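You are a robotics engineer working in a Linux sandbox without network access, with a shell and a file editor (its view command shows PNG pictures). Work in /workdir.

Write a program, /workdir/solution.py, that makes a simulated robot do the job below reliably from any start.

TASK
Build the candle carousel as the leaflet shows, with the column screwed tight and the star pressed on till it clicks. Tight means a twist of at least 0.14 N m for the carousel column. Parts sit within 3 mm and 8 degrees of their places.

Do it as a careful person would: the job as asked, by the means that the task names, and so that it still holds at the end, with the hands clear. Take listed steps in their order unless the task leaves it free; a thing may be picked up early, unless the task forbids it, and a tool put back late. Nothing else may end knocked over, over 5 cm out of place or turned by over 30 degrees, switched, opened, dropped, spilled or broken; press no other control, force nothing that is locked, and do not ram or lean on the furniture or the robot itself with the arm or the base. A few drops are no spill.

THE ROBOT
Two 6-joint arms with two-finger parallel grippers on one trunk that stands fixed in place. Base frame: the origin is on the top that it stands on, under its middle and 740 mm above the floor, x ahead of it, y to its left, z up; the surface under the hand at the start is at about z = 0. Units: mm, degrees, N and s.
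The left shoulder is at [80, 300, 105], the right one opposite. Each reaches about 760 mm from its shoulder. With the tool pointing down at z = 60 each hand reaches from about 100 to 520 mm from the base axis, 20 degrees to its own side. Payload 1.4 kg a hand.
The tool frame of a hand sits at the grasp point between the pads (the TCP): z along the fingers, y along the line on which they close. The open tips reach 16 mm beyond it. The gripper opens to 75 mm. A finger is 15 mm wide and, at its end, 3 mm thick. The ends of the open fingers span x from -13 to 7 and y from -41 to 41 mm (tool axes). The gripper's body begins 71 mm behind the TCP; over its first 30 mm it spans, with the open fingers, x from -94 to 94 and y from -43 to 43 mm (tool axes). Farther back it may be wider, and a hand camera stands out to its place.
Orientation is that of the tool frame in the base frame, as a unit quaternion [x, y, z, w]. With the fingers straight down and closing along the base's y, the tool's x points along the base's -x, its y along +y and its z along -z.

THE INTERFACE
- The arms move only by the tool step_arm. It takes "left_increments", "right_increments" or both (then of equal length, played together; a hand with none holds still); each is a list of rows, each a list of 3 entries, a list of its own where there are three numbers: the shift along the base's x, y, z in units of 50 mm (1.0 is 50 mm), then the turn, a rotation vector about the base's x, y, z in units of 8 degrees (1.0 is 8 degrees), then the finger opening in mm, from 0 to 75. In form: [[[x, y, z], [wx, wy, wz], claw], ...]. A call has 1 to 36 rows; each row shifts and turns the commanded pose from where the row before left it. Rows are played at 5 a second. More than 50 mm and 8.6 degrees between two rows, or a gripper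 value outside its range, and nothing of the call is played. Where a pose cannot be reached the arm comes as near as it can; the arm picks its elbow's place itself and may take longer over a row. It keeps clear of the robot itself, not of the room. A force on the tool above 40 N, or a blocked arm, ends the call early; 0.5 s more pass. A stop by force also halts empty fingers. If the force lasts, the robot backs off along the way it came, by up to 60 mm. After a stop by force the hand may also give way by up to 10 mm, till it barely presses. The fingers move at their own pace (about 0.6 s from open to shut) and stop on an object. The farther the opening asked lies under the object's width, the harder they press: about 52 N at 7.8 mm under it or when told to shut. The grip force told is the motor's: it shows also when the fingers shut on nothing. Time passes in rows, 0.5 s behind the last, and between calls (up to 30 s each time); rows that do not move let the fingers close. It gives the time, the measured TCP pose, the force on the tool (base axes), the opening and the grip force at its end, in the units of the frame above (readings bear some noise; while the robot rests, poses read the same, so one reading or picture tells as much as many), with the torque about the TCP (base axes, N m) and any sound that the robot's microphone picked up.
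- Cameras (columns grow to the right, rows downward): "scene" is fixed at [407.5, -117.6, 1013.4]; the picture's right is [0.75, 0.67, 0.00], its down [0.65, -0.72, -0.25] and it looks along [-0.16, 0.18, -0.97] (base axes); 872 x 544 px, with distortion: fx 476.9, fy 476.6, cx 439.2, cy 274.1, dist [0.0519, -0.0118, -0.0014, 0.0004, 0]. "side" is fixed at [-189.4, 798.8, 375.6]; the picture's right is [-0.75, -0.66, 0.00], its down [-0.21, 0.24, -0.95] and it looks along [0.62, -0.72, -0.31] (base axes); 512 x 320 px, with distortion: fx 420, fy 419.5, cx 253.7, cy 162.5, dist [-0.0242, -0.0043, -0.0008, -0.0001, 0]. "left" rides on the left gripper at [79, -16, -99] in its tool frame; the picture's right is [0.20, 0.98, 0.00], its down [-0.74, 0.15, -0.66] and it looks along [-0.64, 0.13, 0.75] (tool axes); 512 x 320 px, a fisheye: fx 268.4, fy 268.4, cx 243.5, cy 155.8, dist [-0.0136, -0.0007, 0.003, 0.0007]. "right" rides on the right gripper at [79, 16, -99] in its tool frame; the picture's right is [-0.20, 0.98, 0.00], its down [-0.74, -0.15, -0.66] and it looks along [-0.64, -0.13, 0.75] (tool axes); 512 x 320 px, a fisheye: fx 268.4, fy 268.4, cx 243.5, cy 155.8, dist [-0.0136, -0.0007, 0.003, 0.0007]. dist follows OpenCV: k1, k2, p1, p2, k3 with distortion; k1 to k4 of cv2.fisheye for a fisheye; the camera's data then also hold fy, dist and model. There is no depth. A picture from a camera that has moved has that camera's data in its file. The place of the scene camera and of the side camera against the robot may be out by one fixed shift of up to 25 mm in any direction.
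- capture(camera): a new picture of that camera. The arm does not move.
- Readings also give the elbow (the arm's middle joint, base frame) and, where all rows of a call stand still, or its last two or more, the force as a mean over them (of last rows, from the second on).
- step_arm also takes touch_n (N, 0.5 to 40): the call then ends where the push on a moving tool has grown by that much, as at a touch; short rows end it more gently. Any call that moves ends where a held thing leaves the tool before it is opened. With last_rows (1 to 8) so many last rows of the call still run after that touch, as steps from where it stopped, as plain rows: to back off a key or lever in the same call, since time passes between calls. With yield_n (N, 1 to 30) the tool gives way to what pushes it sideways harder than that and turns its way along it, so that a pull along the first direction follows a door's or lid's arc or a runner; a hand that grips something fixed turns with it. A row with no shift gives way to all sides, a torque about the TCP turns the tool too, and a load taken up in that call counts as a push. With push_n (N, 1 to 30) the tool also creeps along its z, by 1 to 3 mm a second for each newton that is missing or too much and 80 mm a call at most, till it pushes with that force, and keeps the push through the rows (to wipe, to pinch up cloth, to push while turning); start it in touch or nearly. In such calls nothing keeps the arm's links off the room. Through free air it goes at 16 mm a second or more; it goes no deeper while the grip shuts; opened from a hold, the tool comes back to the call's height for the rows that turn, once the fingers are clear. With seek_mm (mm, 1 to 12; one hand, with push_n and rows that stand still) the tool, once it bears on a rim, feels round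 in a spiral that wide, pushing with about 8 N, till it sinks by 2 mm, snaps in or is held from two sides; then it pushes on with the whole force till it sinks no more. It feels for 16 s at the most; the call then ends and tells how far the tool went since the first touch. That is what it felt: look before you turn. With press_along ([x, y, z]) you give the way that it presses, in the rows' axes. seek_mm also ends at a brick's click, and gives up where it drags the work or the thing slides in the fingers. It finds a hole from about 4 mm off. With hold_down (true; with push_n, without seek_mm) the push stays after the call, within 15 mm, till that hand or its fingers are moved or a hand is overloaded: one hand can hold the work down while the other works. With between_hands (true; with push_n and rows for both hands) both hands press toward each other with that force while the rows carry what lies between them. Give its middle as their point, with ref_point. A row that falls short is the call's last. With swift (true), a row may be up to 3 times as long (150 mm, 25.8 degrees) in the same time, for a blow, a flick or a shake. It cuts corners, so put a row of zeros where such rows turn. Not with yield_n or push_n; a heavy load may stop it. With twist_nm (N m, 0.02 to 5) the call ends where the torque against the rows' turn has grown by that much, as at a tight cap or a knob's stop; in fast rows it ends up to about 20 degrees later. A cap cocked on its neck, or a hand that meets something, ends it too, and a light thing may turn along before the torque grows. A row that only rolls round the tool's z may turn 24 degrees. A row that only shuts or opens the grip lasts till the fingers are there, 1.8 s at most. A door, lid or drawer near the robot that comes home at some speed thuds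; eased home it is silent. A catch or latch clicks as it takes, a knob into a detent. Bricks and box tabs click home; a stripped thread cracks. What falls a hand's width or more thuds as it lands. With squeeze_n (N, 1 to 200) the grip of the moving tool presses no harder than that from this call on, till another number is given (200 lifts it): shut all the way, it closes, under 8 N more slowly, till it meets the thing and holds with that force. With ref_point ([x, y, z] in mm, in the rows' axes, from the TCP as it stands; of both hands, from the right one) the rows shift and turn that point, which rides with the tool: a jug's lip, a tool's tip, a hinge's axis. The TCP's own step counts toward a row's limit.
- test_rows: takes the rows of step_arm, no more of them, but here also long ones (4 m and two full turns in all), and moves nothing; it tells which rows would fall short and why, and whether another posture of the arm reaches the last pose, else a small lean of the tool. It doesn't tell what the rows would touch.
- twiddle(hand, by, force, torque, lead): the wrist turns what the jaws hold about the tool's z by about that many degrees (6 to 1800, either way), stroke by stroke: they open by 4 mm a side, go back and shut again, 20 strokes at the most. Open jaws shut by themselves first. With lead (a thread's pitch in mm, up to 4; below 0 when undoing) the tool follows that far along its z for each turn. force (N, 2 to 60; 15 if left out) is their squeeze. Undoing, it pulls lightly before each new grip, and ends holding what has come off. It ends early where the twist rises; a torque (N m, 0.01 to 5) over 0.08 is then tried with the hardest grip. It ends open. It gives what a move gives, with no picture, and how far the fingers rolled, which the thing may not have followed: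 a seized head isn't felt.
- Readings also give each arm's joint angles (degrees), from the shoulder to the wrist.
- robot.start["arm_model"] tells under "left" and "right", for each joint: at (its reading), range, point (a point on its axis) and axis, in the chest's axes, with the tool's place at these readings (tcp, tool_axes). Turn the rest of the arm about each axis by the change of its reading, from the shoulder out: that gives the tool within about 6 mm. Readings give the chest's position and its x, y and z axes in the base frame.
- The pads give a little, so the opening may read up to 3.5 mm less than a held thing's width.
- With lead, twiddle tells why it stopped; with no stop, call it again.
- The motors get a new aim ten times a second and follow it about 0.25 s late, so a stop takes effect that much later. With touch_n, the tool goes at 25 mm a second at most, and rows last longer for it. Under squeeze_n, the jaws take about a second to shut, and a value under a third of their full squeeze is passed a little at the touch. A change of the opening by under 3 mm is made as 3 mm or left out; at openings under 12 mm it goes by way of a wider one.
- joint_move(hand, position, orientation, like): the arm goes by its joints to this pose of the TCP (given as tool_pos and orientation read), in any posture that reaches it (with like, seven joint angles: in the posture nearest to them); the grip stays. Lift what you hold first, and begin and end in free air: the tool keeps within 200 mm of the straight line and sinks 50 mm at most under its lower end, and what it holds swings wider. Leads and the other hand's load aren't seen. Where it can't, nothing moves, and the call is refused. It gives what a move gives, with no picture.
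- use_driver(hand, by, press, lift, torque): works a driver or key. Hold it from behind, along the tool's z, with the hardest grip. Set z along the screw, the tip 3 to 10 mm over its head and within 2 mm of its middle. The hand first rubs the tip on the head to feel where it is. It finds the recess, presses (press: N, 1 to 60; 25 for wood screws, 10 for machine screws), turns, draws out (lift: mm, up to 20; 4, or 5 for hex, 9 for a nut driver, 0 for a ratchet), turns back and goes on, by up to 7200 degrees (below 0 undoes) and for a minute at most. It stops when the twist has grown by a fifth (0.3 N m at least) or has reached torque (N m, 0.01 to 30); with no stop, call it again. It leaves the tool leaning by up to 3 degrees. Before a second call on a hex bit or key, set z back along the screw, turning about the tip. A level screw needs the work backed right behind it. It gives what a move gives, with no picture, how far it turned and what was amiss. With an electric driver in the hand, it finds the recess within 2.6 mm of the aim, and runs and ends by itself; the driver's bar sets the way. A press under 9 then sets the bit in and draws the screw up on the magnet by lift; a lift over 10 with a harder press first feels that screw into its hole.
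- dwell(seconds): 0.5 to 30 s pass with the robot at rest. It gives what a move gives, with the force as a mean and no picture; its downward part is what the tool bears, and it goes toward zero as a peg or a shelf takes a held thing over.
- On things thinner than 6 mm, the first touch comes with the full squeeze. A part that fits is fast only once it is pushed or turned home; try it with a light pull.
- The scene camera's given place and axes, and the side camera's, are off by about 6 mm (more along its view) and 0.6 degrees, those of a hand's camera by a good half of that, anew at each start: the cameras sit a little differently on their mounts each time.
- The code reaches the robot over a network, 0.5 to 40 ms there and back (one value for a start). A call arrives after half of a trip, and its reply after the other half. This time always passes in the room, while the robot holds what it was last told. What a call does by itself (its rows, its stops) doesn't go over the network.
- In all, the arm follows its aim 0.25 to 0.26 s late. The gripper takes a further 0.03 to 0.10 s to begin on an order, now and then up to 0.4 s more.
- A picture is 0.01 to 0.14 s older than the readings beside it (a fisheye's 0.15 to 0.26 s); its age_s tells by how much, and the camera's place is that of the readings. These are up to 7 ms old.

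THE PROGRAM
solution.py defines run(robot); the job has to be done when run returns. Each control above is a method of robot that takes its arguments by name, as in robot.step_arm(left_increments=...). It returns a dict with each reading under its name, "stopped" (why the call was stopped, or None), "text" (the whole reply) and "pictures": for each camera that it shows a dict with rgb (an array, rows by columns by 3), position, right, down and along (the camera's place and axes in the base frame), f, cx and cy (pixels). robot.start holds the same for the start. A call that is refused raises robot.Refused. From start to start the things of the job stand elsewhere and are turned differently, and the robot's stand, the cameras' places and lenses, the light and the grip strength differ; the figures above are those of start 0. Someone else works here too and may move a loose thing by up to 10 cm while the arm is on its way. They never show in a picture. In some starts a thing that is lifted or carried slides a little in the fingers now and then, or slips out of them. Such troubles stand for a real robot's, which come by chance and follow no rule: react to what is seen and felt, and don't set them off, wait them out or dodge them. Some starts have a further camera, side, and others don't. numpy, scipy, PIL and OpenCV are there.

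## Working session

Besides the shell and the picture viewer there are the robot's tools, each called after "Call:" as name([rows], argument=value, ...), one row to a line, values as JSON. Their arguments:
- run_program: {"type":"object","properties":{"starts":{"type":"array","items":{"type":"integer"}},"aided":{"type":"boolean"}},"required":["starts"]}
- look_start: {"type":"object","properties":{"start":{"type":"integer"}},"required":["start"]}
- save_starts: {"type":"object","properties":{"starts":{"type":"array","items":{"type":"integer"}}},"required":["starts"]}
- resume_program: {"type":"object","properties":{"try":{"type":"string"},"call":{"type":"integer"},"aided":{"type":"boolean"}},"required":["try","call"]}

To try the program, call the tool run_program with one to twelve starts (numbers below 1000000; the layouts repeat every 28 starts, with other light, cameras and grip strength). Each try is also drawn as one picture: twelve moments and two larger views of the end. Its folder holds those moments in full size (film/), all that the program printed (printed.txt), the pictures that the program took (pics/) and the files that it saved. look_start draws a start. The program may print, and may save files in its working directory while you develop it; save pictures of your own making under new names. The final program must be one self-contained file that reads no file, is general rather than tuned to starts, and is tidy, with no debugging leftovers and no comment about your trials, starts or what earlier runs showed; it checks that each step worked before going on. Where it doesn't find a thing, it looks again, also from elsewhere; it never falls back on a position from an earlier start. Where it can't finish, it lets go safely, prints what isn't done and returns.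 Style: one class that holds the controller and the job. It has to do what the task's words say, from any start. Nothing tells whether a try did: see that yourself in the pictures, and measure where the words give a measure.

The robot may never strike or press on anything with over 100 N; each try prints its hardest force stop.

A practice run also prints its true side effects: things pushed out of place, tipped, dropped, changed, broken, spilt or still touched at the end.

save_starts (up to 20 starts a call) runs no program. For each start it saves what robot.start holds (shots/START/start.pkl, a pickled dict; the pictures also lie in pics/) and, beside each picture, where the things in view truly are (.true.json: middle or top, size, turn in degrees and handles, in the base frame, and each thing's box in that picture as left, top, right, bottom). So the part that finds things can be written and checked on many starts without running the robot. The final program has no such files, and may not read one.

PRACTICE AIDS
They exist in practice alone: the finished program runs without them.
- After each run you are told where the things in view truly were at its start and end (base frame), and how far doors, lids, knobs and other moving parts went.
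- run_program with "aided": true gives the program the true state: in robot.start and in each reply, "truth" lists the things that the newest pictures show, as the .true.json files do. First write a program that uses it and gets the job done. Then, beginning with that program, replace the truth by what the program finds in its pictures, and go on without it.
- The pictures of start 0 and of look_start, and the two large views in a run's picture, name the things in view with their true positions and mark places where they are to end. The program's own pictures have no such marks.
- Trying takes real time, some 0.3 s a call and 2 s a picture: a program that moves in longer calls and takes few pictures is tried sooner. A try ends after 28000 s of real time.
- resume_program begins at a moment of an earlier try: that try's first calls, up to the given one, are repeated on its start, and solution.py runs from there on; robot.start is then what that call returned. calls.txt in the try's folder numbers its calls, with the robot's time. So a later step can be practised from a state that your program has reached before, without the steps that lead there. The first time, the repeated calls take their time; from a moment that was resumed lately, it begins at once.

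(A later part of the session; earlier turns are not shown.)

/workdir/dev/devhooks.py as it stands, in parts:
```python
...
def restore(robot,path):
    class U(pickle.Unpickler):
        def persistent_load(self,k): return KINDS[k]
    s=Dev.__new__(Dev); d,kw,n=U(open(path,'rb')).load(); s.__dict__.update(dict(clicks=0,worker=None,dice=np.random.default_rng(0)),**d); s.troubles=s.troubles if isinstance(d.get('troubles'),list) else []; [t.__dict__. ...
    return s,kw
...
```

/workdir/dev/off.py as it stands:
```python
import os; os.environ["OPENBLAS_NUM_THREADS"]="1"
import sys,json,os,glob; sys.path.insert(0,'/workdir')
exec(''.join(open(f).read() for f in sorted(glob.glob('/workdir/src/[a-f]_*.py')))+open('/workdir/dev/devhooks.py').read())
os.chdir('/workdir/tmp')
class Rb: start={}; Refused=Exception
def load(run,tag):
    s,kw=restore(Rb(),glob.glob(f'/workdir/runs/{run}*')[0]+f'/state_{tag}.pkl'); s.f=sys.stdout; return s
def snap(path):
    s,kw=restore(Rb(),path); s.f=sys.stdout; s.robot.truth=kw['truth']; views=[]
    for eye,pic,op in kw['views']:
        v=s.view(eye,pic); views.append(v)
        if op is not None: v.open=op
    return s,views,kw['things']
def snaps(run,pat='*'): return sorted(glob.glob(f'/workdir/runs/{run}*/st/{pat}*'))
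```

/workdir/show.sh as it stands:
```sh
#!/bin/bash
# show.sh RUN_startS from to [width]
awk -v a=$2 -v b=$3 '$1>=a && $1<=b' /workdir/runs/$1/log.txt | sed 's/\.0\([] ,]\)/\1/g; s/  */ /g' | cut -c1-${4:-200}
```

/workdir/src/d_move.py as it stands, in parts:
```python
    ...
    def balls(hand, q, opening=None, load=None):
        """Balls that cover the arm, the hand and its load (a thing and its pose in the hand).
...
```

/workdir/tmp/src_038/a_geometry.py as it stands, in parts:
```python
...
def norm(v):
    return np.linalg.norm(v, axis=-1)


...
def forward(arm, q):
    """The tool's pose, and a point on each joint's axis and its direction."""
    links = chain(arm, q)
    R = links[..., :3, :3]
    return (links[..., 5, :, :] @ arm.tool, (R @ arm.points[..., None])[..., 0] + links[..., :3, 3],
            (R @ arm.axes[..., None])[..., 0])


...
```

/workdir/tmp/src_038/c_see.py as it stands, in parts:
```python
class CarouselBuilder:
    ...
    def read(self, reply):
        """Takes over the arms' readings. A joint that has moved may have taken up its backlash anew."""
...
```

Call:
run_program(starts=[115,143,131,151,112,129,132,138,133,134,137,127], aided=true)

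```text
start 115: the program ran to its end; ended at 1567 s after 910 calls; force stops 0; side effects: none; picture: runs/040_start115/film.png
truly, at the start (base frame, mm): carousel dish middle [282.0, -65.0, 21.0], turned -118.0 degrees; short red candle middle [220.0, 216.0, 51.0], turned -90.0 degrees; short red candle middle [220.0, 172.0, 51.0], turned -90.0 degrees; short red candle middle [220.0, 128.0, 51.0], turned -90.0 degrees; short red candle middle [220.0, 84.0, 51.0], turned -90.0 degrees; bell yoke middle [128.0, -243.0, 18.0], turned 94.0 degrees; chime bell middle [145.0, -479.0, 20.0], turned 69.0 degrees; chime bell middle [180.0, -336.0, 20.0], turned -88.0 degrees; carousel collar middle [406.0, 199.0, 19.0], turned -80.0 degrees; vane wheel middle [398.0, -380.0, 20.0], turned -42.0 degrees; carousel column middle [380.0, -245.0, 97.0], turned -90.0 degrees; top star middle [387.0, 252.0, 15.0], turned -39.0 degrees; carousel leaflet middle [545.0, 117.0, 133.0], turned -90.0 degrees; candle rack middle [220.0, 150.0, 18.0], turned -90.0 degrees; blue prep board middle [290.0, -100.0, 4.0], turned -90.0 degrees
truly, at the end (base frame, mm): carousel dish middle [284.0, -66.0, 21.0], turned -119.0 degrees; short red candle middle [267.0, -6.0, 54.0], turned -167.0 degrees; short red candle middle [224.0, -83.0, 54.0], turned -137.0 degrees; short red candle middle [343.0, -50.0, 54.0], turned -103.0 degrees; short red candle middle [301.0, -126.0, 54.0], turned -117.0 degrees; bell yoke middle [284.0, -66.0, 137.0], turned 153.0 degrees; chime bell middle [329.0, -89.0, 141.0], turned 104.0 degrees; chime bell middle [240.0, -44.0, 141.0], turned -56.0 degrees; carousel collar middle [284.0, -66.0, 153.0], turned -106.0 degrees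; vane wheel middle [284.0, -67.0, 176.0], turned 16.0 degrees; carousel column middle [284.0, -66.0, 111.0], turned -90.0 degrees; top star middle [284.0, -66.0, 215.0], turned -28.0 degrees; candle rack middle [220.0, 148.0, 18.0], turned -91.0 degrees; blue prep board middle [290.0, -100.0, 4.0], turned -90.0 degrees; carousel leaflet middle [545.0, 117.0, 133.0], turned -90.0 degrees
star: no grip brings the star to its place
The carousel is built.

start 143: the program ran to its end; ended at 1107 s after 596 calls; force stops 0; side effects: none; picture: runs/040_start143/film.png
truly, at the start (base frame, mm): carousel dish middle [282.0, -65.0, 21.0], turned -118.0 degrees; short red candle middle [220.0, 216.0, 51.0], turned -90.0 degrees; short red candle middle [220.0, 172.0, 51.0], turned -90.0 degrees; short red candle middle [220.0, 128.0, 51.0], turned -90.0 degrees; short red candle middle [220.0, 84.0, 51.0], turned -90.0 degrees; bell yoke middle [128.0, -243.0, 18.0], turned 94.0 degrees; chime bell middle [145.0, -479.0, 20.0], turned 69.0 degrees; chime bell middle [180.0, -336.0, 20.0], turned -88.0 degrees; carousel collar middle [406.0, 199.0, 19.0], turned -80.0 degrees; vane wheel middle [398.0, -380.0, 20.0], turned -42.0 degrees; carousel column middle [380.0, -245.0, 97.0], turned -90.0 degrees; top star middle [387.0, 252.0, 15.0], turned -39.0 degrees; carousel leaflet middle [545.0, 117.0, 133.0], turned -90.0 degrees; candle rack middle [220.0, 150.0, 18.0], turned -90.0 degrees; blue prep board middle [290.0, -100.0, 4.0], turned -90.0 degrees
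truly, at the end (base frame, mm): carousel dish middle [286.0, -65.0, 21.0], turned -123.0 degrees; short red candle middle [273.0, -4.0, 54.0], turned -158.0 degrees; short red candle middle [225.0, -78.0, 54.0], turned -141.0 degrees; short red candle middle [347.0, -51.0, 54.0], turned -108.0 degrees; short red candle middle [299.0, -125.0, 54.0], turned -115.0 degrees; bell yoke middle [128.0, -246.0, 18.0], turned 94.0 degrees; chime bell middle [145.0, -479.0, 20.0], turned 69.0 degrees; chime bell middle [180.0, -336.0, 20.0], turned -88.0 degrees; carousel collar middle [406.0, 199.0, 19.0], turned -80.0 degrees; vane wheel middle [398.0, -380.0, 20.0], turned -42.0 degrees; carousel column middle [286.0, -65.0, 111.0], turned -92.0 degrees; top star middle [387.0, 252.0, 15.0], turned -39.0 degrees; candle rack middle [221.0, 150.0, 18.0], turned -90.0 degrees; carousel leaflet middle [545.0, 117.0, 133.0], turned -90.0 degrees
yoke: something is in the way of the left hand
yoke: the left hand was held up: out of reach
yoke: the left hand was held up: None
yoke: the left hand was held up: None
yoke: the left hand was held up: None
yoke: the left hand was held up: None
yoke: the left hand was held up: None
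yoke: the left hand was held up: None
yoke: the left hand was held up: None
Stopped: the yoke can't be mounted
Not done: the wheel is not mounted, the yoke is not mounted, the star is not mounted, the collar is not mounted, the bell is not mounted, the bell 2 is not mounted

start 131: the program ran to its end; ended at 1405 s after 851 calls; force stops 0; side effects: none; picture: runs/040_start131/film.png
truly, at the start (base frame, mm): carousel dish middle [349.0, 183.0, 21.0], turned 10.0 degrees; short red candle middle [247.0, 492.0, 51.0], turned -89.0 degrees; short red candle middle [248.0, 448.0, 51.0], turned -89.0 degrees; short red candle middle [248.0, 404.0, 51.0], turned -89.0 degrees; short red candle middle [249.0, 360.0, 51.0], turned -89.0 degrees; bell yoke middle [180.0, 60.0, 23.0], turned -75.0 degrees; chime bell middle [197.0, -234.0, 18.0], turned 70.0 degrees; chime bell middle [306.0, -89.0, 20.0], turned -10.0 degrees; carousel collar middle [440.0, 421.0, 19.0], turned 103.0 degrees; vane wheel middle [197.0, -110.0, 20.0], turned -7.0 degrees; carousel column middle [414.0, 33.0, 97.0], turned -89.0 degrees; top star middle [351.0, 378.0, 15.0], turned 136.0 degrees; blue prep board middle [322.0, 177.0, 4.0], turned -89.0 degrees; carousel leaflet middle [603.0, 286.0, 133.0], turned -90.0 degrees; candle rack middle [248.0, 426.0, 18.0], turned -89.0 degrees
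truly, at the end (base frame, mm): carousel dish middle [348.0, 179.0, 21.0], turned 5.0 degrees; short red candle middle [300.0, 219.0, 54.0], turned -160.0 degrees; short red candle middle [308.0, 132.0, 54.0], turned 172.0 degrees; short red candle middle [387.0, 227.0, 54.0], turned -159.0 degrees; short red candle middle [395.0, 140.0, 54.0], turned 167.0 degrees; bell yoke middle [348.0, 179.0, 137.0], turned 5.0 degrees; chime bell middle [398.0, 183.0, 141.0], turned 90.0 degrees; chime bell middle [298.0, 175.0, 141.0], turned 26.0 degrees; carousel collar middle [348.0, 179.0, 153.0], turned 64.0 degrees; vane wheel middle [348.0, 180.0, 176.0], turned 50.0 degrees; carousel column middle [348.0, 179.0, 111.0], turned -83.0 degrees; top star middle [348.0, 179.0, 215.0], turned 5.0 degrees; candle rack middle [248.0, 425.0, 18.0], turned -89.0 degrees; blue prep board middle [322.0, 177.0, 4.0], turned -89.0 degrees; carousel leaflet middle [603.0, 286.0, 133.0], turned -90.0 degrees
The carousel is built.

start 151: the program ran to its end; ended at 1378 s after 812 calls; force stops 0; side effects: none; picture: runs/040_start151/film.png
truly, at the start (base frame, mm): carousel dish middle [344.0, 90.0, 21.0], turned -22.0 degrees; short red candle middle [252.0, 409.0, 51.0], turned -89.0 degrees; short red candle middle [253.0, 365.0, 51.0], turned -89.0 degrees; short red candle middle [254.0, 321.0, 51.0], turned -89.0 degrees; short red candle middle [255.0, 277.0, 51.0], turned -89.0 degrees; bell yoke middle [254.0, -338.0, 11.0], turned 3.0 degrees; chime bell middle [196.0, -214.0, 20.0], turned 40.0 degrees; chime bell middle [190.0, 17.0, 20.0], turned 98.0 degrees; carousel collar middle [390.0, 271.0, 19.0], turned -116.0 degrees;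 vane wheel middle [442.0, -210.0, 20.0], turned 161.0 degrees; carousel column middle [421.0, -49.0, 97.0], turned -89.0 degrees; top star middle [441.0, 244.0, 15.0], turned 86.0 degrees; candle rack middle [253.0, 343.0, 18.0], turned -89.0 degrees; carousel leaflet middle [600.0, 337.0, 133.0], turned -91.0 degrees; blue prep board middle [328.0, 94.0, 4.0], turned -89.0 degrees
truly, at the end (base frame, mm): carousel dish middle [345.0, 91.0, 21.0], turned -22.0 degrees; short red candle middle [320.0, 148.0, 54.0], turned 176.0 degrees; short red candle middle [288.0, 67.0, 54.0], turned 82.0 degrees; short red candle middle [401.0, 116.0, 54.0], turned -67.0 degrees; short red candle middle [369.0, 34.0, 54.0], turned -114.0 degrees; bell yoke middle [345.0, 91.0, 137.0], turned 158.0 degrees; chime bell middle [298.0, 110.0, 141.0], turned 94.0 degrees; chime bell middle [391.0, 72.0, 141.0], turned 120.0 degrees; carousel collar middle [345.0, 91.0, 153.0], turned -166.0 degrees; vane wheel middle [345.0, 92.0, 176.0], turned -156.0 degrees; carousel column middle [345.0, 91.0, 111.0], turned -67.0 degrees; top star middle [345.0, 91.0, 215.0], turned 159.0 degrees; candle rack middle [253.0, 342.0, 18.0], turned -88.0 degrees; blue prep board middle [328.0, 94.0, 4.0], turned -89.0 degrees; carousel leaflet middle [600.0, 337.0, 133.0], turned -91.0 degrees
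The carousel is built.

start 112: the program ran to its end; ended at 1499 s after 898 calls; force stops 0; side effects: none; picture: runs/040_start112/film.png
truly, at the start (base frame, mm): carousel dish middle [316.0, 99.0, 21.0], turned -78.0 degrees; short red candle middle [270.0, 416.0, 51.0], turned -90.0 degrees; short red candle middle [270.0, 372.0, 51.0], turned -90.0 degrees; short red candle middle [270.0, 328.0, 51.0], turned -90.0 degrees; short red candle middle [270.0, 284.0, 51.0], turned -90.0 degrees; bell yoke middle [259.0, -118.0, 23.0], turned -17.0 degrees; chime bell middle [216.0, -197.0, 20.0], turned 78.0 degrees; chime bell middle [374.0, -283.0, 20.0], turned -86.0 degrees; carousel collar middle [379.0, 306.0, 19.0], turned 54.0 degrees; vane wheel middle [496.0, -212.0, 19.0], turned 115.0 degrees; carousel column middle [430.0, -45.0, 97.0], turned -90.0 degrees; top star middle [328.0, 465.0, 15.0], turned -45.0 degrees; candle rack middle [270.0, 350.0, 18.0], turned -90.0 degrees; carousel leaflet middle [600.0, 301.0, 133.0], turned -89.0 degrees; blue prep board middle [340.0, 100.0, 4.0], turned -90.0 degrees; grey prep board middle [205.0, 100.0, -231.0], turned -90.0 degrees
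truly, at the end (base frame, mm): carousel dish middle [337.0, 176.0, 21.0], turned -78.0 degrees; short red candle middle [284.0, 210.0, 54.0], turned -169.0 degrees; short red candle middle [303.0, 124.0, 54.0], turned 116.0 degrees; short red candle middle [370.0, 228.0, 54.0], turned -35.0 degrees; short red candle middle [389.0, 143.0, 54.0], turned -107.0 degrees; bell yoke middle [337.0, 176.0, 137.0], turned 13.0 degrees; chime bell middle [386.0, 187.0, 141.0], turned 161.0 degrees; chime bell middle [289.0, 165.0, 141.0], turned -10.0 degrees; carousel collar middle [337.0, 176.0, 153.0], turned 25.0 degrees; vane wheel middle [337.0, 176.0, 176.0], turned 148.0 degrees; carousel column middle [337.0, 176.0, 111.0], turned -61.0 degrees; top star middle [337.0, 176.0, 215.0], turned -167.0 degrees; candle rack middle [268.0, 349.0, 18.0], turned -90.0 degrees; blue prep board middle [340.0, 100.0, 4.0], turned -90.0 degrees; carousel leaflet middle [600.0, 301.0, 133.0], turned -89.0 degrees
bell: the right hand was held up: stopped in row 11 (right hand): the held thing left the tool; the commanded pose is now the measured one
wheel: the right hand was held up: stopped in row 7 (right hand): the held thing left the tool; the commanded pose is now the measured one
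The carousel is built.

start 129: the program ran to its end; ended at 1357 s after 822 calls; force stops 0; side effects: none; picture: runs/040_start129/film.png
truly, at the start (base frame, mm): carousel dish middle [340.0, 0.0, 21.0], turned -90.0 degrees; short red candle middle [270.0, 316.0, 51.0], turned -90.0 degrees; short red candle middle [270.0, 272.0, 51.0], turned -90.0 degrees; short red candle middle [270.0, 228.0, 51.0], turned -90.0 degrees; short red candle middle [270.0, 184.0, 51.0], turned -90.0 degrees; bell yoke middle [304.0, -211.0, 23.0], turned -107.0 degrees; chime bell middle [214.0, -360.0, 20.0], turned -13.0 degrees; chime bell middle [314.0, -372.0, 20.0], turned 116.0 degrees; carousel collar middle [451.0, 135.0, 19.0], turned -134.0 degrees; vane wheel middle [421.0, -235.0, 20.0], turned 178.0 degrees; carousel column middle [430.0, -145.0, 97.0], turned -90.0 degrees; top star middle [372.0, 386.0, 15.0], turned -102.0 degrees; candle rack middle [270.0, 250.0, 18.0], turned -90.0 degrees; carousel leaflet middle [591.0, 217.0, 133.0], turned -90.0 degrees; blue prep board middle [340.0, 0.0, 4.0], turned -90.0 degrees
truly, at the end (base frame, mm): carousel dish middle [341.0, 0.0, 21.0], turned -90.0 degrees; short red candle middle [297.0, 44.0, 54.0], turned -167.0 degrees; short red candle middle [384.0, 44.0, 54.0], turned -59.0 degrees; short red candle middle [297.0, -44.0, 54.0], turned -105.0 degrees; short red candle middle [384.0, -45.0, 54.0], turned -84.0 degrees; bell yoke middle [341.0, 0.0, 137.0], turned -89.0 degrees; chime bell middle [340.0, 50.0, 141.0], turned 151.0 degrees; chime bell middle [342.0, -50.0, 141.0], turned -169.0 degrees; carousel collar middle [341.0, 0.0, 153.0], turned -150.0 degrees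; vane wheel middle [341.0, 0.0, 176.0], turned -136.0 degrees; carousel column middle [341.0, 0.0, 111.0], turned -88.0 degrees; top star middle [341.0, 0.0, 215.0], turned 88.0 degrees; candle rack middle [270.0, 248.0, 18.0], turned -89.0 degrees; carousel leaflet middle [591.0, 217.0, 133.0], turned -90.0 degrees
The carousel is built.

start 132: the program ran to its end; ended at 1471 s after 892 calls; force stops 0; side effects: none; picture: runs/040_start132/film.png
truly, at the start (base frame, mm): carousel dish middle [328.0, 123.0, 21.0], turned 96.0 degrees; short red candle middle [245.0, 429.0, 51.0], turned -90.0 degrees; short red candle middle [245.0, 385.0, 51.0], turned -90.0 degrees; short red candle middle [245.0, 341.0, 51.0], turned -90.0 degrees; short red candle middle [245.0, 297.0, 51.0], turned -90.0 degrees; bell yoke middle [254.0, -84.0, 23.0], turned 136.0 degrees; chime bell middle [191.0, -192.0, 20.0], turned -104.0 degrees; chime bell middle [404.0, -265.0, 20.0], turned 131.0 degrees; carousel collar middle [325.0, 403.0, 19.0], turned -74.0 degrees; vane wheel middle [296.0, -260.0, 20.0], turned -178.0 degrees; carousel column middle [406.0, -32.0, 97.0], turned -90.0 degrees; top star middle [372.0, 378.0, 15.0], turned -147.0 degrees; candle rack middle [245.0, 363.0, 18.0], turned -90.0 degrees; carousel leaflet middle [588.0, 370.0, 133.0], turned -92.0 degrees; blue prep board middle [316.0, 113.0, 4.0], turned -90.0 degrees
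truly, at the end (base frame, mm): carousel dish middle [266.0, 181.0, 21.0], turned 93.0 degrees; short red candle middle [220.0, 223.0, 54.0], turned -58.0 degrees; short red candle middle [224.0, 136.0, 54.0], turned 108.0 degrees; short red candle middle [308.0, 227.0, 54.0], turned -57.0 degrees; short red candle middle [312.0, 140.0, 54.0], turned -72.0 degrees; bell yoke middle [266.0, 181.0, 137.0], turned -179.0 degrees; chime bell middle [316.0, 182.0, 141.0], turned -28.0 degrees; chime bell middle [217.0, 180.0, 141.0], turned -157.0 degrees; carousel collar middle [266.0, 181.0, 153.0], turned -130.0 degrees; vane wheel middle [266.0, 181.0, 176.0], turned -133.0 degrees; carousel column middle [266.0, 181.0, 111.0], turned -66.0 degrees; top star middle [266.0, 181.0, 215.0], turned -177.0 degrees; candle rack middle [245.0, 361.0, 18.0], turned -90.0 degrees; blue prep board middle [316.0, 113.0, 4.0], turned -90.0 degrees; carousel leaflet middle [588.0, 370.0, 133.0], turned -92.0 degrees
The carousel is built.

start 138: the program ran to its end; ended at 1381 s after 811 calls; force stops 0; side effects: none; picture: runs/040_start138/film.png
truly, at the start (base frame, mm): carousel dish middle [313.0, 114.0, 21.0], turned -167.0 degrees; short red candle middle [256.0, 396.0, 51.0], turned -90.0 degrees; short red candle middle [256.0, 352.0, 51.0], turned -90.0 degrees; short red candle middle [256.0, 308.0, 51.0], turned -90.0 degrees; short red candle middle [256.0, 264.0, 51.0], turned -90.0 degrees; bell yoke middle [299.0, -284.0, 23.0], turned 103.0 degrees; chime bell middle [240.0, -298.0, 20.0], turned -76.0 degrees; chime bell middle [295.0, -62.0, 20.0], turned -70.0 degrees; carousel collar middle [358.0, 388.0, 19.0], turned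 -78.0 degrees; vane wheel middle [471.0, -227.0, 20.0], turned -113.0 degrees; carousel column middle [414.0, -65.0, 97.0], turned -90.0 degrees; top star middle [358.0, 476.0, 15.0], turned 85.0 degrees; candle rack middle [256.0, 330.0, 18.0], turned -90.0 degrees; carousel leaflet middle [588.0, 300.0, 133.0], turned -90.0 degrees; blue prep board middle [325.0, 80.0, 4.0], turned -90.0 degrees
truly, at the end (base frame, mm): carousel dish middle [313.0, 115.0, 21.0], turned -167.0 degrees; short red candle middle [261.0, 148.0, 54.0], turned 130.0 degrees; short red candle middle [346.0, 167.0, 54.0], turned -62.0 degrees; short red candle middle [280.0, 62.0, 54.0], turned -124.0 degrees; short red candle middle [366.0, 82.0, 54.0], turned -106.0 degrees; bell yoke middle [313.0, 115.0, 137.0], turned 103.0 degrees; chime bell middle [302.0, 164.0, 141.0], turned -33.0 degrees; chime bell middle [324.0, 66.0, 141.0], turned -59.0 degrees; carousel collar middle [313.0, 114.0, 153.0], turned -139.0 degrees; vane wheel middle [314.0, 115.0, 176.0], turned -79.0 degrees; carousel column middle [313.0, 115.0, 111.0], turned -71.0 degrees; top star middle [313.0, 115.0, 215.0], turned 101.0 degrees; candle rack middle [256.0, 329.0, 18.0], turned -90.0 degrees; blue prep board middle [325.0, 80.0, 4.0], turned -90.0 degrees; carousel leaflet middle [588.0, 300.0, 133.0], turned -90.0 degrees
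The carousel is built.

start 133: the program ran to its end; ended at 1410 s after 820 calls; force stops 0; side effects: none; picture: runs/040_start133/film.png
truly, at the start (base frame, mm): carousel dish middle [340.0, 0.0, 21.0], turned -90.0 degrees; short red candle middle [270.0, 316.0, 51.0], turned -90.0 degrees; short red candle middle [270.0, 272.0, 51.0], turned -90.0 degrees; short red candle middle [270.0, 228.0, 51.0], turned -90.0 degrees; short red candle middle [270.0, 184.0, 51.0], turned -90.0 degrees; bell yoke middle [191.0, -237.0, 23.0], turned -87.0 degrees; chime bell middle [286.0, -238.0, 20.0], turned -139.0 degrees; chime bell middle [290.0, -408.0, 18.0], turned 18.0 degrees; carousel collar middle [388.0, 131.0, 19.0], turned -154.0 degrees; vane wheel middle [456.0, -324.0, 20.0], turned -106.0 degrees; carousel column middle [430.0, -145.0, 97.0], turned -90.0 degrees; top star middle [422.0, 172.0, 15.0], turned -166.0 degrees; candle rack middle [270.0, 250.0, 18.0], turned -90.0 degrees; carousel leaflet middle [592.0, 220.0, 133.0], turned -91.0 degrees; blue prep board middle [340.0, 0.0, 4.0], turned -90.0 degrees
truly, at the end (base frame, mm): carousel dish middle [341.0, -1.0, 21.0], turned -91.0 degrees; short red candle middle [298.0, 44.0, 54.0], turned -107.0 degrees; short red candle middle [385.0, 43.0, 54.0], turned -44.0 degrees; short red candle middle [296.0, -44.0, 54.0], turned -106.0 degrees; short red candle middle [384.0, -45.0, 54.0], turned -85.0 degrees; bell yoke middle [341.0, 0.0, 137.0], turned -90.0 degrees; chime bell middle [342.0, 50.0, 141.0], turned -107.0 degrees; chime bell middle [341.0, -50.0, 141.0], turned 140.0 degrees; carousel collar middle [342.0, -1.0, 153.0], turned 178.0 degrees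; vane wheel middle [341.0, 0.0, 176.0], turned -47.0 degrees; carousel column middle [341.0, -1.0, 111.0], turned -86.0 degrees; top star middle [341.0, -1.0, 215.0], turned 89.0 degrees; candle rack middle [269.0, 249.0, 18.0], turned -90.0 degrees; carousel leaflet middle [592.0, 220.0, 133.0], turned -91.0 degrees
The carousel is built.

start 134: the program ran to its end; ended at 1339 s after 806 calls; force stops 0; side effects: none; picture: runs/040_start134/film.png
truly, at the start (base frame, mm): carousel dish middle [340.0, 100.0, 21.0], turned -90.0 degrees; short red candle middle [270.0, 416.0, 51.0], turned -90.0 degrees; short red candle middle [270.0, 372.0, 51.0], turned -90.0 degrees; short red candle middle [270.0, 328.0, 51.0], turned -90.0 degrees; short red candle middle [270.0, 284.0, 51.0], turned -90.0 degrees; bell yoke middle [238.0, -126.0, 23.0], turned -70.0 degrees; chime bell middle [314.0, -270.0, 20.0], turned -112.0 degrees; chime bell middle [393.0, -279.0, 20.0], turned 138.0 degrees; carousel collar middle [375.0, 381.0, 19.0], turned 83.0 degrees; vane wheel middle [410.0, -170.0, 20.0], turned -90.0 degrees; carousel column middle [430.0, -45.0, 97.0], turned -90.0 degrees; top star middle [451.0, 310.0, 15.0], turned 36.0 degrees; candle rack middle [270.0, 350.0, 18.0], turned -90.0 degrees; carousel leaflet middle [593.0, 324.0, 133.0], turned -89.0 degrees; blue prep board middle [340.0, 100.0, 4.0], turned -90.0 degrees; grey prep board middle [205.0, 100.0, -231.0], turned -90.0 degrees
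truly, at the end (base frame, mm): carousel dish middle [341.0, 98.0, 21.0], turned -94.0 degrees; short red candle middle [300.0, 145.0, 54.0], turned 174.0 degrees; short red candle middle [294.0, 58.0, 54.0], turned 101.0 degrees; short red candle middle [387.0, 140.0, 54.0], turned -39.0 degrees; short red candle middle [382.0, 52.0, 54.0], turned -108.0 degrees; bell yoke middle [341.0, 98.0, 137.0], turned -93.0 degrees; chime bell middle [343.0, 147.0, 141.0], turned -80.0 degrees; chime bell middle [339.0, 49.0, 141.0], turned -164.0 degrees; carousel collar middle [341.0, 98.0, 153.0], turned 47.0 degrees; vane wheel middle [341.0, 99.0, 176.0], turned -93.0 degrees; carousel column middle [341.0, 98.0, 111.0], turned -80.0 degrees; top star middle [341.0, 98.0, 215.0], turned 86.0 degrees; candle rack middle [270.0, 349.0, 18.0], turned -90.0 degrees; blue prep board middle [340.0, 100.0, 4.0], turned -90.0 degrees; carousel leaflet middle [593.0, 324.0, 133.0], turned -89.0 degrees
yoke: no grip brings the yoke to its place
yoke: no grip brings the yoke to its place
yoke: no grip brings the yoke to its place
The carousel is built.

start 137: the program ran to its end; ended at 1551 s after 838 calls; force stops 0; side effects: none; picture: runs/040_start137/film.png
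truly, at the start (base frame, mm): carousel dish middle [290.0, 150.0, 21.0], turned -90.0 degrees; short red candle middle [220.0, 466.0, 51.0], turned -90.0 degrees; short red candle middle [220.0, 422.0, 51.0], turned -90.0 degrees; short red candle middle [220.0, 378.0, 51.0], turned -90.0 degrees; short red candle middle [220.0, 334.0, 51.0], turned -90.0 degrees; bell yoke middle [153.0, -6.0, 23.0], turned -169.0 degrees; chime bell middle [147.0, -226.0, 20.0], turned 93.0 degrees; chime bell middle [263.0, -224.0, 20.0], turned 89.0 degrees; carousel collar middle [381.0, 483.0, 19.0], turned -73.0 degrees; vane wheel middle [434.0, -167.0, 20.0], turned -128.0 degrees; carousel column middle [380.0, 5.0, 97.0], turned -90.0 degrees; top star middle [305.0, 532.0, 15.0], turned -83.0 degrees; candle rack middle [220.0, 400.0, 18.0], turned -90.0 degrees; carousel leaflet middle [543.0, 354.0, 133.0], turned -90.0 degrees; blue prep board middle [290.0, 150.0, 4.0], turned -90.0 degrees
truly, at the end (base frame, mm): carousel dish middle [309.0, 153.0, 21.0], turned -85.0 degrees; short red candle middle [261.0, 193.0, 54.0], turned -78.0 degrees; short red candle middle [269.0, 105.0, 54.0], turned 109.0 degrees; short red candle middle [348.0, 201.0, 54.0], turned -163.0 degrees; short red candle middle [356.0, 113.0, 54.0], turned -101.0 degrees; bell yoke middle [309.0, 153.0, 137.0], turned -85.0 degrees; chime bell middle [312.0, 103.0, 141.0], turned -173.0 degrees; chime bell middle [304.0, 203.0, 141.0], turned 116.0 degrees; carousel collar middle [308.0, 153.0, 153.0], turned -126.0 degrees; vane wheel middle [308.0, 153.0, 176.0], turned -96.0 degrees; carousel column middle [309.0, 153.0, 111.0], turned -65.0 degrees; top star middle [178.0,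 50.0, 15.0], turned 152.0 degrees; candle rack middle [220.0, 399.0, 18.0], turned -90.0 degrees; blue prep board middle [290.0, 150.0, 4.0], turned -90.0 degrees; carousel leaflet middle [543.0, 354.0, 133.0], turned -90.0 degrees
star: the right hand was held up: None
star: the star sits badly in the right hand
star: the right hand was held up: stopped in row 33 (right hand): the arm was blocked (hand on something outside); the commanded pose is now the measured one
star: the star sits badly in the right hand
star: the right hand was held up: None
star: the right hand was held up: None
star: the right hand was held up: None
star: the right hand was held up: None
star: the right hand was held up: None
Stopped: the star can't be mounted
Not done: the star is not mounted

start 127: the program ran to its end; ended at 1435 s after 850 calls; force stops 0; side effects: none; picture: runs/040_start127/film.png
truly, at the start (base frame, mm): carousel dish middle [336.0, 108.0, 21.0], turned -90.0 degrees; short red candle middle [266.0, 423.0, 51.0], turned -90.0 degrees; short red candle middle [266.0, 379.0, 51.0], turned -90.0 degrees; short red candle middle [266.0, 335.0, 51.0], turned -90.0 degrees; short red candle middle [266.0, 291.0, 51.0], turned -90.0 degrees; bell yoke middle [291.0, -79.0, 23.0], turned 76.0 degrees; chime bell middle [193.0, -110.0, 20.0], turned 57.0 degrees; chime bell middle [235.0, -289.0, 20.0], turned 124.0 degrees; carousel collar middle [352.0, 287.0, 19.0], turned 80.0 degrees; vane wheel middle [483.0, -166.0, 20.0], turned -102.0 degrees; carousel column middle [427.0, -37.0, 97.0], turned -90.0 degrees; top star middle [355.0, 344.0, 15.0], turned -28.0 degrees; candle rack middle [266.0, 357.0, 18.0], turned -90.0 degrees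; carousel leaflet middle [600.0, 235.0, 133.0], turned -90.0 degrees; blue prep board middle [336.0, 108.0, 4.0], turned -90.0 degrees; grey prep board middle [205.0, 100.0, -231.0], turned -90.0 degrees
truly, at the end (base frame, mm): carousel dish middle [337.0, 109.0, 21.0], turned -90.0 degrees; short red candle middle [293.0, 153.0, 54.0], turned -148.0 degrees; short red candle middle [292.0, 66.0, 54.0], turned 178.0 degrees; short red candle middle [380.0, 152.0, 54.0], turned -151.0 degrees; short red candle middle [380.0, 65.0, 54.0], turned -120.0 degrees; bell yoke middle [337.0, 108.0, 137.0], turned 90.0 degrees; chime bell middle [337.0, 158.0, 141.0], turned 108.0 degrees; chime bell middle [337.0, 58.0, 141.0], turned -161.0 degrees; carousel collar middle [337.0, 108.0, 153.0], turned 79.0 degrees; vane wheel middle [337.0, 109.0, 176.0], turned -91.0 degrees; carousel column middle [337.0, 109.0, 111.0], turned -61.0 degrees; top star middle [337.0, 109.0, 215.0], turned 90.0 degrees; candle rack middle [265.0, 357.0, 18.0], turned -90.0 degrees; blue prep board middle [336.0, 108.0, 4.0], turned -90.0 degrees
The carousel is built.
```

```bash
cd /workdir; grep -n 'plan yoke' runs/040_start143/log.txt; ./show.sh 040_start143 560 590 230 | grep -v '> back_off\|> mount\|> find'; tail -22 runs/040_start143/moves.txt | cut -c1-125
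```

```text
335: 551   149   plan yoke left tilt 66 stop None
352: 581   158   plan yoke left tilt 58 stop None
 560 150 reply ["left hand out of reach, approached as far as the arm can: row 1 (row 1: the arm would meet the robot's body; short by 10 mm and 1 degrees)"]
 561 150 reply ["left hand out of reach, approached as far as the arm can: row 1 (row 1: the arm would meet the robot's body; short by 10 mm and 1 degrees)"]
 562 150 reply ["left hand out of reach, approached as far as the arm can: row 1 (row 1: the arm would meet the robot's body; short by 10 mm and 1 degrees)"]
 562 150 !! RuntimeError('something is in the way of the left hand') 
 572 151 look mat:0.72/269 sur 1
 572 154 hunt yoke right False [0.24 0.19 0.27 0.18 0.16] [ 122. -248. 17.] yaw 96 tilt 23 TRUE ([128, -246, 18], 94, 29)
 581 154 look mat:0.81/273 yoke:0.21/270 sur 6
 581 158 hunt yoke left True [0.31 0.54 0.54 0.37 0.35] [ 127. -251. 15.] yaw 94 tilt 25 TRUE ([128, -246, 18], 94, 29)
 581 158 plan yoke left tilt 58 stop None
 581 158 > pick left hand yoke
 585 159 recover yoke True [0.56 0.53 0.43 0.42] 278 moved [-1.2 0.4 2. ] [-3.7 -1.1 1.2]
 585 159 look yoke:0.55/277 sur 1
 586 159 reply ["left hand out of reach, approached as far as the arm can: row 2 (row 2: the arm would meet the robot's body; short by 4 mm and 1 degrees)"]
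 586 159 !! RuntimeError('the left hand was held up: out of reach') 
 589 159 !! RuntimeError('the left hand was held up: None') 
 590 160 !! RuntimeError('the left hand was held up: None') 
549 l 29 want [ 89.25  80.   -37.69  -9.22 -20.36 -39.43] miss [-0.26 -0.48  0.22 -0.08 -0.33 -0.3 ] b [ 0.16  0.17 -0.05 -0.
554 l 10 want [ -3.7   -1.87  19.93 -28.09 -22.43 -28.73] miss [-0.02 -0.11  0.33  0.03  0.05  0.11] b [-0.04 -0.18  0.08 -0.
556 l 5 want [ 2.87  3.45 -2.53 -2.62  1.45  4.53] miss [ 0.04 -0.07 -0.24 -0.02  0.02  0.  ] b [-0.06 -0.25  0.28 -0.13  0.1
558 l 5 want [ 0.75  1.73 -0.61 -1.26 -0.    1.  ] miss [-0.54 -1.37  0.38  0.57  0.02 -0.69] b [-0.04 -0.28  0.19 -0.14  0.1
559 l 2 want [ 0.74  1.55  0.   -1.52  0.    0.83] miss [-0.66 -1.55  0.12  1.2  -0.   -0.67] b [-0.22 -0.68  0.3   0.05  0.1
560 l 2 want [ 0.65  1.5   0.   -1.36  0.    0.74] miss [-0.66 -1.51  0.01  1.38 -0.01 -0.76] b [-0.22 -0.68  0.3   0.05  0.1
561 l 2 want [ 0.65  1.5   0.   -1.39  0.    0.76] miss [-0.65 -1.49 -0.    1.39  0.   -0.73] b [-0.22 -0.68  0.3   0.05  0.1
562 l 2 want [ 0.65  1.49  0.   -1.39  0.    0.74] miss [-0.65 -1.48  0.    1.38  0.   -0.74] b [-0.22 -0.68  0.3   0.05  0.1
565 l 34 want [-88.57 -81.19  20.27  40.88  41.41  63.22] miss [-2.12 -0.61  1.98 -0.71 -2.59 -0.52] b [-0.22 -0.83  0.24  0.
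570 r 27 want [149.78 -15.03   0.45  47.78   0.    -0.09] miss [-0.16 -0.16  0.57 -0.19 -0.22 -0.2 ] b [-0.06  0.03  0.03  0.
575 r 27 want [-149.72   15.16   -0.57  -47.81    0.22    0.2 ] miss [ 0.1   0.   -0.59 -0.2   0.49  0.49] b [-0.18 -0.03  0.
579 l 29 want [ 90.4   80.53 -40.31  -8.01 -19.61 -39.1 ] miss [ 1.16  1.02 -1.36  0.32  0.7   0.52] b [-1.13 -1.02  0.95 -0.
584 l 9 want [  0.16 -10.08  35.02 -45.99  -6.29 -12.42] miss [ 0.24  0.94 -0.4   0.31  0.13  0.01] b [-0.25 -0.35  0.23 -0.1
586 l 3 want [ 2.65  1.12 -1.54 -1.    5.93  1.1 ] miss [-2.46 -1.08  1.52  0.99 -5.64 -0.89] b [-0.25  0.27 -0.01  0.04 -0.1
589 l 34 want [-92.39 -72.9    6.76  53.77  25.29  50.92] miss [ 5.59 -0.22 -0.45  0.75  5.42  3.69] b [-0.25 -0.07 -0.02  0.
590 l 2 want [-5.59  0.22  0.45 -0.75 -5.42 -3.69] miss [ 4.69  0.38 -0.23  0.23  4.31  3.01] b [-0.25 -0.06 -0.02  0.06 -0.1
591 l 2 want [-4.69 -0.38  0.23 -0.23 -4.31 -3.01] miss [ 5.47  0.02 -0.29  0.29  5.22  3.4 ] b [-0.25 -0.07 -0.02  0.06 -0.1
592 l 2 want [-5.47 -0.02  0.29 -0.29 -5.22 -3.4 ] miss [ 5.43  0.1  -0.28  0.31  5.26  3.27] b [-0.25 -0.07 -0.02  0.06 -0.1
593 l 2 want [-5.43 -0.1   0.28 -0.31 -5.26 -3.27] miss [ 4.8  -0.18 -0.27  0.21  4.9   3.38] b [-0.25 -0.07 -0.02  0.06 -0.1
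594 l 2 want [-4.8   0.18  0.27 -0.21 -4.9  -3.38] miss [ 5.38  0.43 -0.07  0.02  4.9   3.21] b [-0.25 -0.06 -0.02  0.06 -0.1
595 l 2 want [-5.38 -0.43  0.07 -0.02 -4.9  -3.21] miss [ 5.32 -0.02 -0.1   0.01  5.29  3.6 ] b [-0.25 -0.07 -0.02  0.06 -0.1
596 l 2 want [-5.32  0.02  0.1  -0.01 -5.29 -3.6 ] miss [ 5.32 -0.03 -0.11  0.06  5.08  3.6 ] b [-0.25 -0.07 -0.02  0.06 -0.1
```

View /workdir/runs/040_start143/film.png

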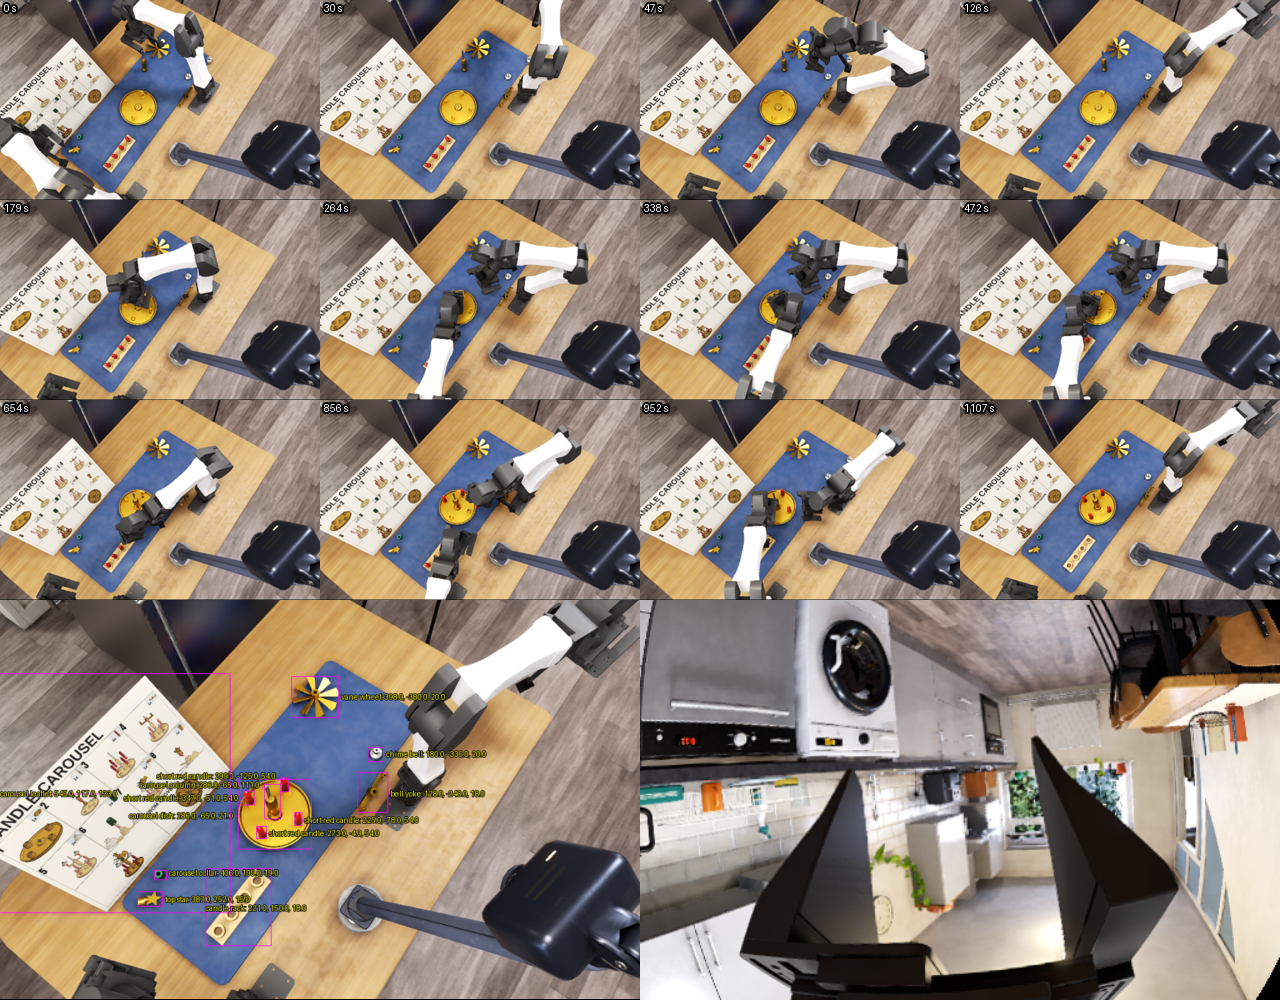

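```bash
cd /workdir && ./show.sh 040_start143 549 560 230; grep -n 'plan yoke' runs/040_start115/log.txt; cat > tmp/u6.py <<'E'
exec(open('/workdir/dev/off.py').read())
def info(run,pat,dq=0):
    s,kw=restore(Rb(),snaps(run,pat)[-1]); h=s.left; q=h.q+dq
    T,P,A=forward(h.arm,q)
    seg=lambda a,b: min(norm(np.linspace(a,b,50)[:,:2]))
    print(run,pat,'q',q.round(1),'tcp',T[:3,3].round(),'elbow',P[2].round(),'j4',P[3].round(),'j5',P[4].round(),'upper/fore to mast',round(seg(P[1],P[2])),round(seg(P[2],P[3])),round(seg(P[3],P[4])))
    c,r=s.balls(h,q,h.gap); d=norm(c[:,:2]-(60,-300))-r; i=d.argmin(); print('    to right base axis',d.min().round(),c[i].round(),'mast',(norm(c[:,:2])-r).min().round())
import re
for run in ('040_start143','040_start115','035_start3','038_start115'):
    for p in snaps(run,'*observe_yoke'):
        s,kw=restore(Rb(),p)
        if s.left.q[0]>65 and not s.left.held: info(run,os.path.basename(p)[:6])
E
python tmp/u6.py; grep -h "robot's body" runs/0[2-4]*/log.txt | wc -l;  grep -l "robot's body" runs/0[2-4]*/log.txt
```

```text
 551 134 look mat:0.85/307 yoke:0.23/262 sur 3
 551 138 hunt yoke left True [0.52 0.52 0.34 0.42 0.43] [ 126. -250. 14.] yaw 95 tilt 25 TRUE ([128, -243, 18], 94, 29)
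 551 149 plan yoke left tilt 66 stop None
 551 149 > pick left hand yoke
 555 150 recover yoke True [0.69 0.69 0.69 0.2 ] 357 moved [1.3 2.1 4.4] [ 0.5 -1.9 0.2]
 555 150 look yoke:0.69/355 sur 1
 557 150 look yoke:0.51/404 sur 4
 559 150 reply ["left hand out of reach, approached as far as the arm can: row 3 (row 3: the arm would meet the robot's body; short by 7 mm and 0 degrees)"]
 560 150 reply ["left hand out of reach, approached as far as the arm can: row 1 (row 1: the arm would meet the robot's body; short by 10 mm and 1 degrees)"]
304: 504   129   plan yoke left tilt 66 stop None
040_start143 0555_0 q [ 70.4  35.4  82.6  32.8  47.1 -68.2] tcp [ 154. -211.   55.] elbow [118. 137. 320.] j4 [200. -93. 258.] j5 [ 224. -160.  213.] upper/fore to mast 181 157 221
    to right base axis 102.0 [ 144. -223.  163.] mast 109.0
040_start143 0557_0 q [ 73.3  38.8  79.8  30.1  48.6 -63.7] tcp [ 135. -230.   44.] elbow [113. 122. 311.] j4 [ 184. -111.  246.] j5 [ 204. -180.  203.] upper/fore to mast 167 144 215
    to right base axis 75.0 [ 127. -243.  151.] mast 96.0
040_start143 0585_0 q [ 77.2  30.9  93.3  16.2  64.4 -51.1] tcp [ 136. -219.   42.] elbow [ 94. 148. 332.] j4 [147. -82. 244.] j5 [ 164. -158.  212.] upper/fore to mast 176 125 168
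    to right base axis 73.0 [ 117. -235.  149.] mast 79.0
040_start115 0508_0 q [ 71.2  35.4  79.4  37.2  50.3 -69.6] tcp [ 155. -211.   63.] elbow [116. 136. 320.] j4 [195. -98. 272.] j5 [ 218. -164.  225.] upper/fore to mast 179 153 219
    to right base axis 97.0 [ 141. -226.  170.] mast 105.0
040_start115 0510_0 q [ 73.4  38.6  79.1  34.4  51.3 -67.8] tcp [ 140. -221.   40.] elbow [113. 123. 311.] j4 [ 183. -112.  251.] j5 [ 203. -178.  204.] upper/fore to mast 167 143 214
    to right base axis 78.0 [ 126. -238.  146.] mast 95.0
040_start115 0513_0 q [ 74.3  40.9  77.6  32.6  51.1 -66.7] tcp [ 134. -232.   32.] elbow [112. 114. 305.] j4 [ 178. -121.  241.] j5 [ 197. -188.  195.] upper/fore to mast 160 139 215
    to right base axis 67.0 [ 121. -248.  138.] mast 92.0
040_start115 0519_0 q [ 74.3  40.5  77.9  32.   51.4 -66.1] tcp [ 134. -233.   34.] elbow [112. 116. 306.] j4 [ 178. -119.  242.] j5 [ 197. -187.  197.] upper/fore to mast 161 139 214
    to right base axis 67.0 [ 121. -248.  140.] mast 91.0
035_start3 0394_0 q [ 71.   35.6  80.7  35.9  49.3 -69.2] tcp [ 154. -209.   57.] elbow [117. 136. 320.] j4 [197. -97. 265.] j5 [ 219. -163.  218.] upper/fore to mast 179 154 219
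    to right base axis 99.0 [ 142. -223.  163.] mast 107.0
035_start3 0396_0 q [ 73.3  39.6  76.6  36.6  50.2 -68.3] tcp [ 138. -224.   44.] elbow [114. 119. 308.] j4 [ 185. -116.  254.] j5 [ 204. -183.  206.] upper/fore to mast 165 143 218
    to right base axis 77.0 [ 127. -240.  149.] mast 97.0
035_start3 0399_0 q [ 74.2  42.1  75.3  34.9  50.1 -67.6] tcp [ 132. -233.   32.] elbow [114. 110. 301.] j4 [ 180. -125.  241.] j5 [ 199. -192.  194.] upper/fore to mast 158 139 220
    to right base axis 67.0 [ 121. -249.  137.] mast 93.0
035_start3 0401_0 q [ 73.7  42.1  75.3  34.9  48.9 -68. ] tcp [ 134. -233.   34.] elbow [115. 111. 301.] j4 [ 184. -124.  241.] j5 [ 203. -191.  194.] upper/fore to mast 160 142 222
    to right base axis 70.0 [ 124. -248.  139.] mast 95.0
038_start115 0569_0 q [ 71.1  36.8  80.7  32.8  49.2 -67.7] tcp [ 155. -218.   51.] elbow [118. 131. 316.] j4 [ 197. -101.  256.] j5 [ 220. -168.  212.] upper/fore to mast 176 154 221
    to right base axis 95.0 [ 144. -232.  158.] mast 105.0
038_start115 0571_0 q [ 74.2  39.4  76.5  36.6  50.8 -68.2] tcp [ 132. -226.   46.] elbow [111. 119. 309.] j4 [ 178. -118.  256.] j5 [ 197. -185.  209.] upper/fore to mast 163 139 214
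    to right base axis 69.0 [ 119. -243.  152.] mast 91.0
30
runs/023_start9/log.txt
runs/033_start5/log.txt
runs/038_start115/log.txt
runs/040_start143/log.txt
```

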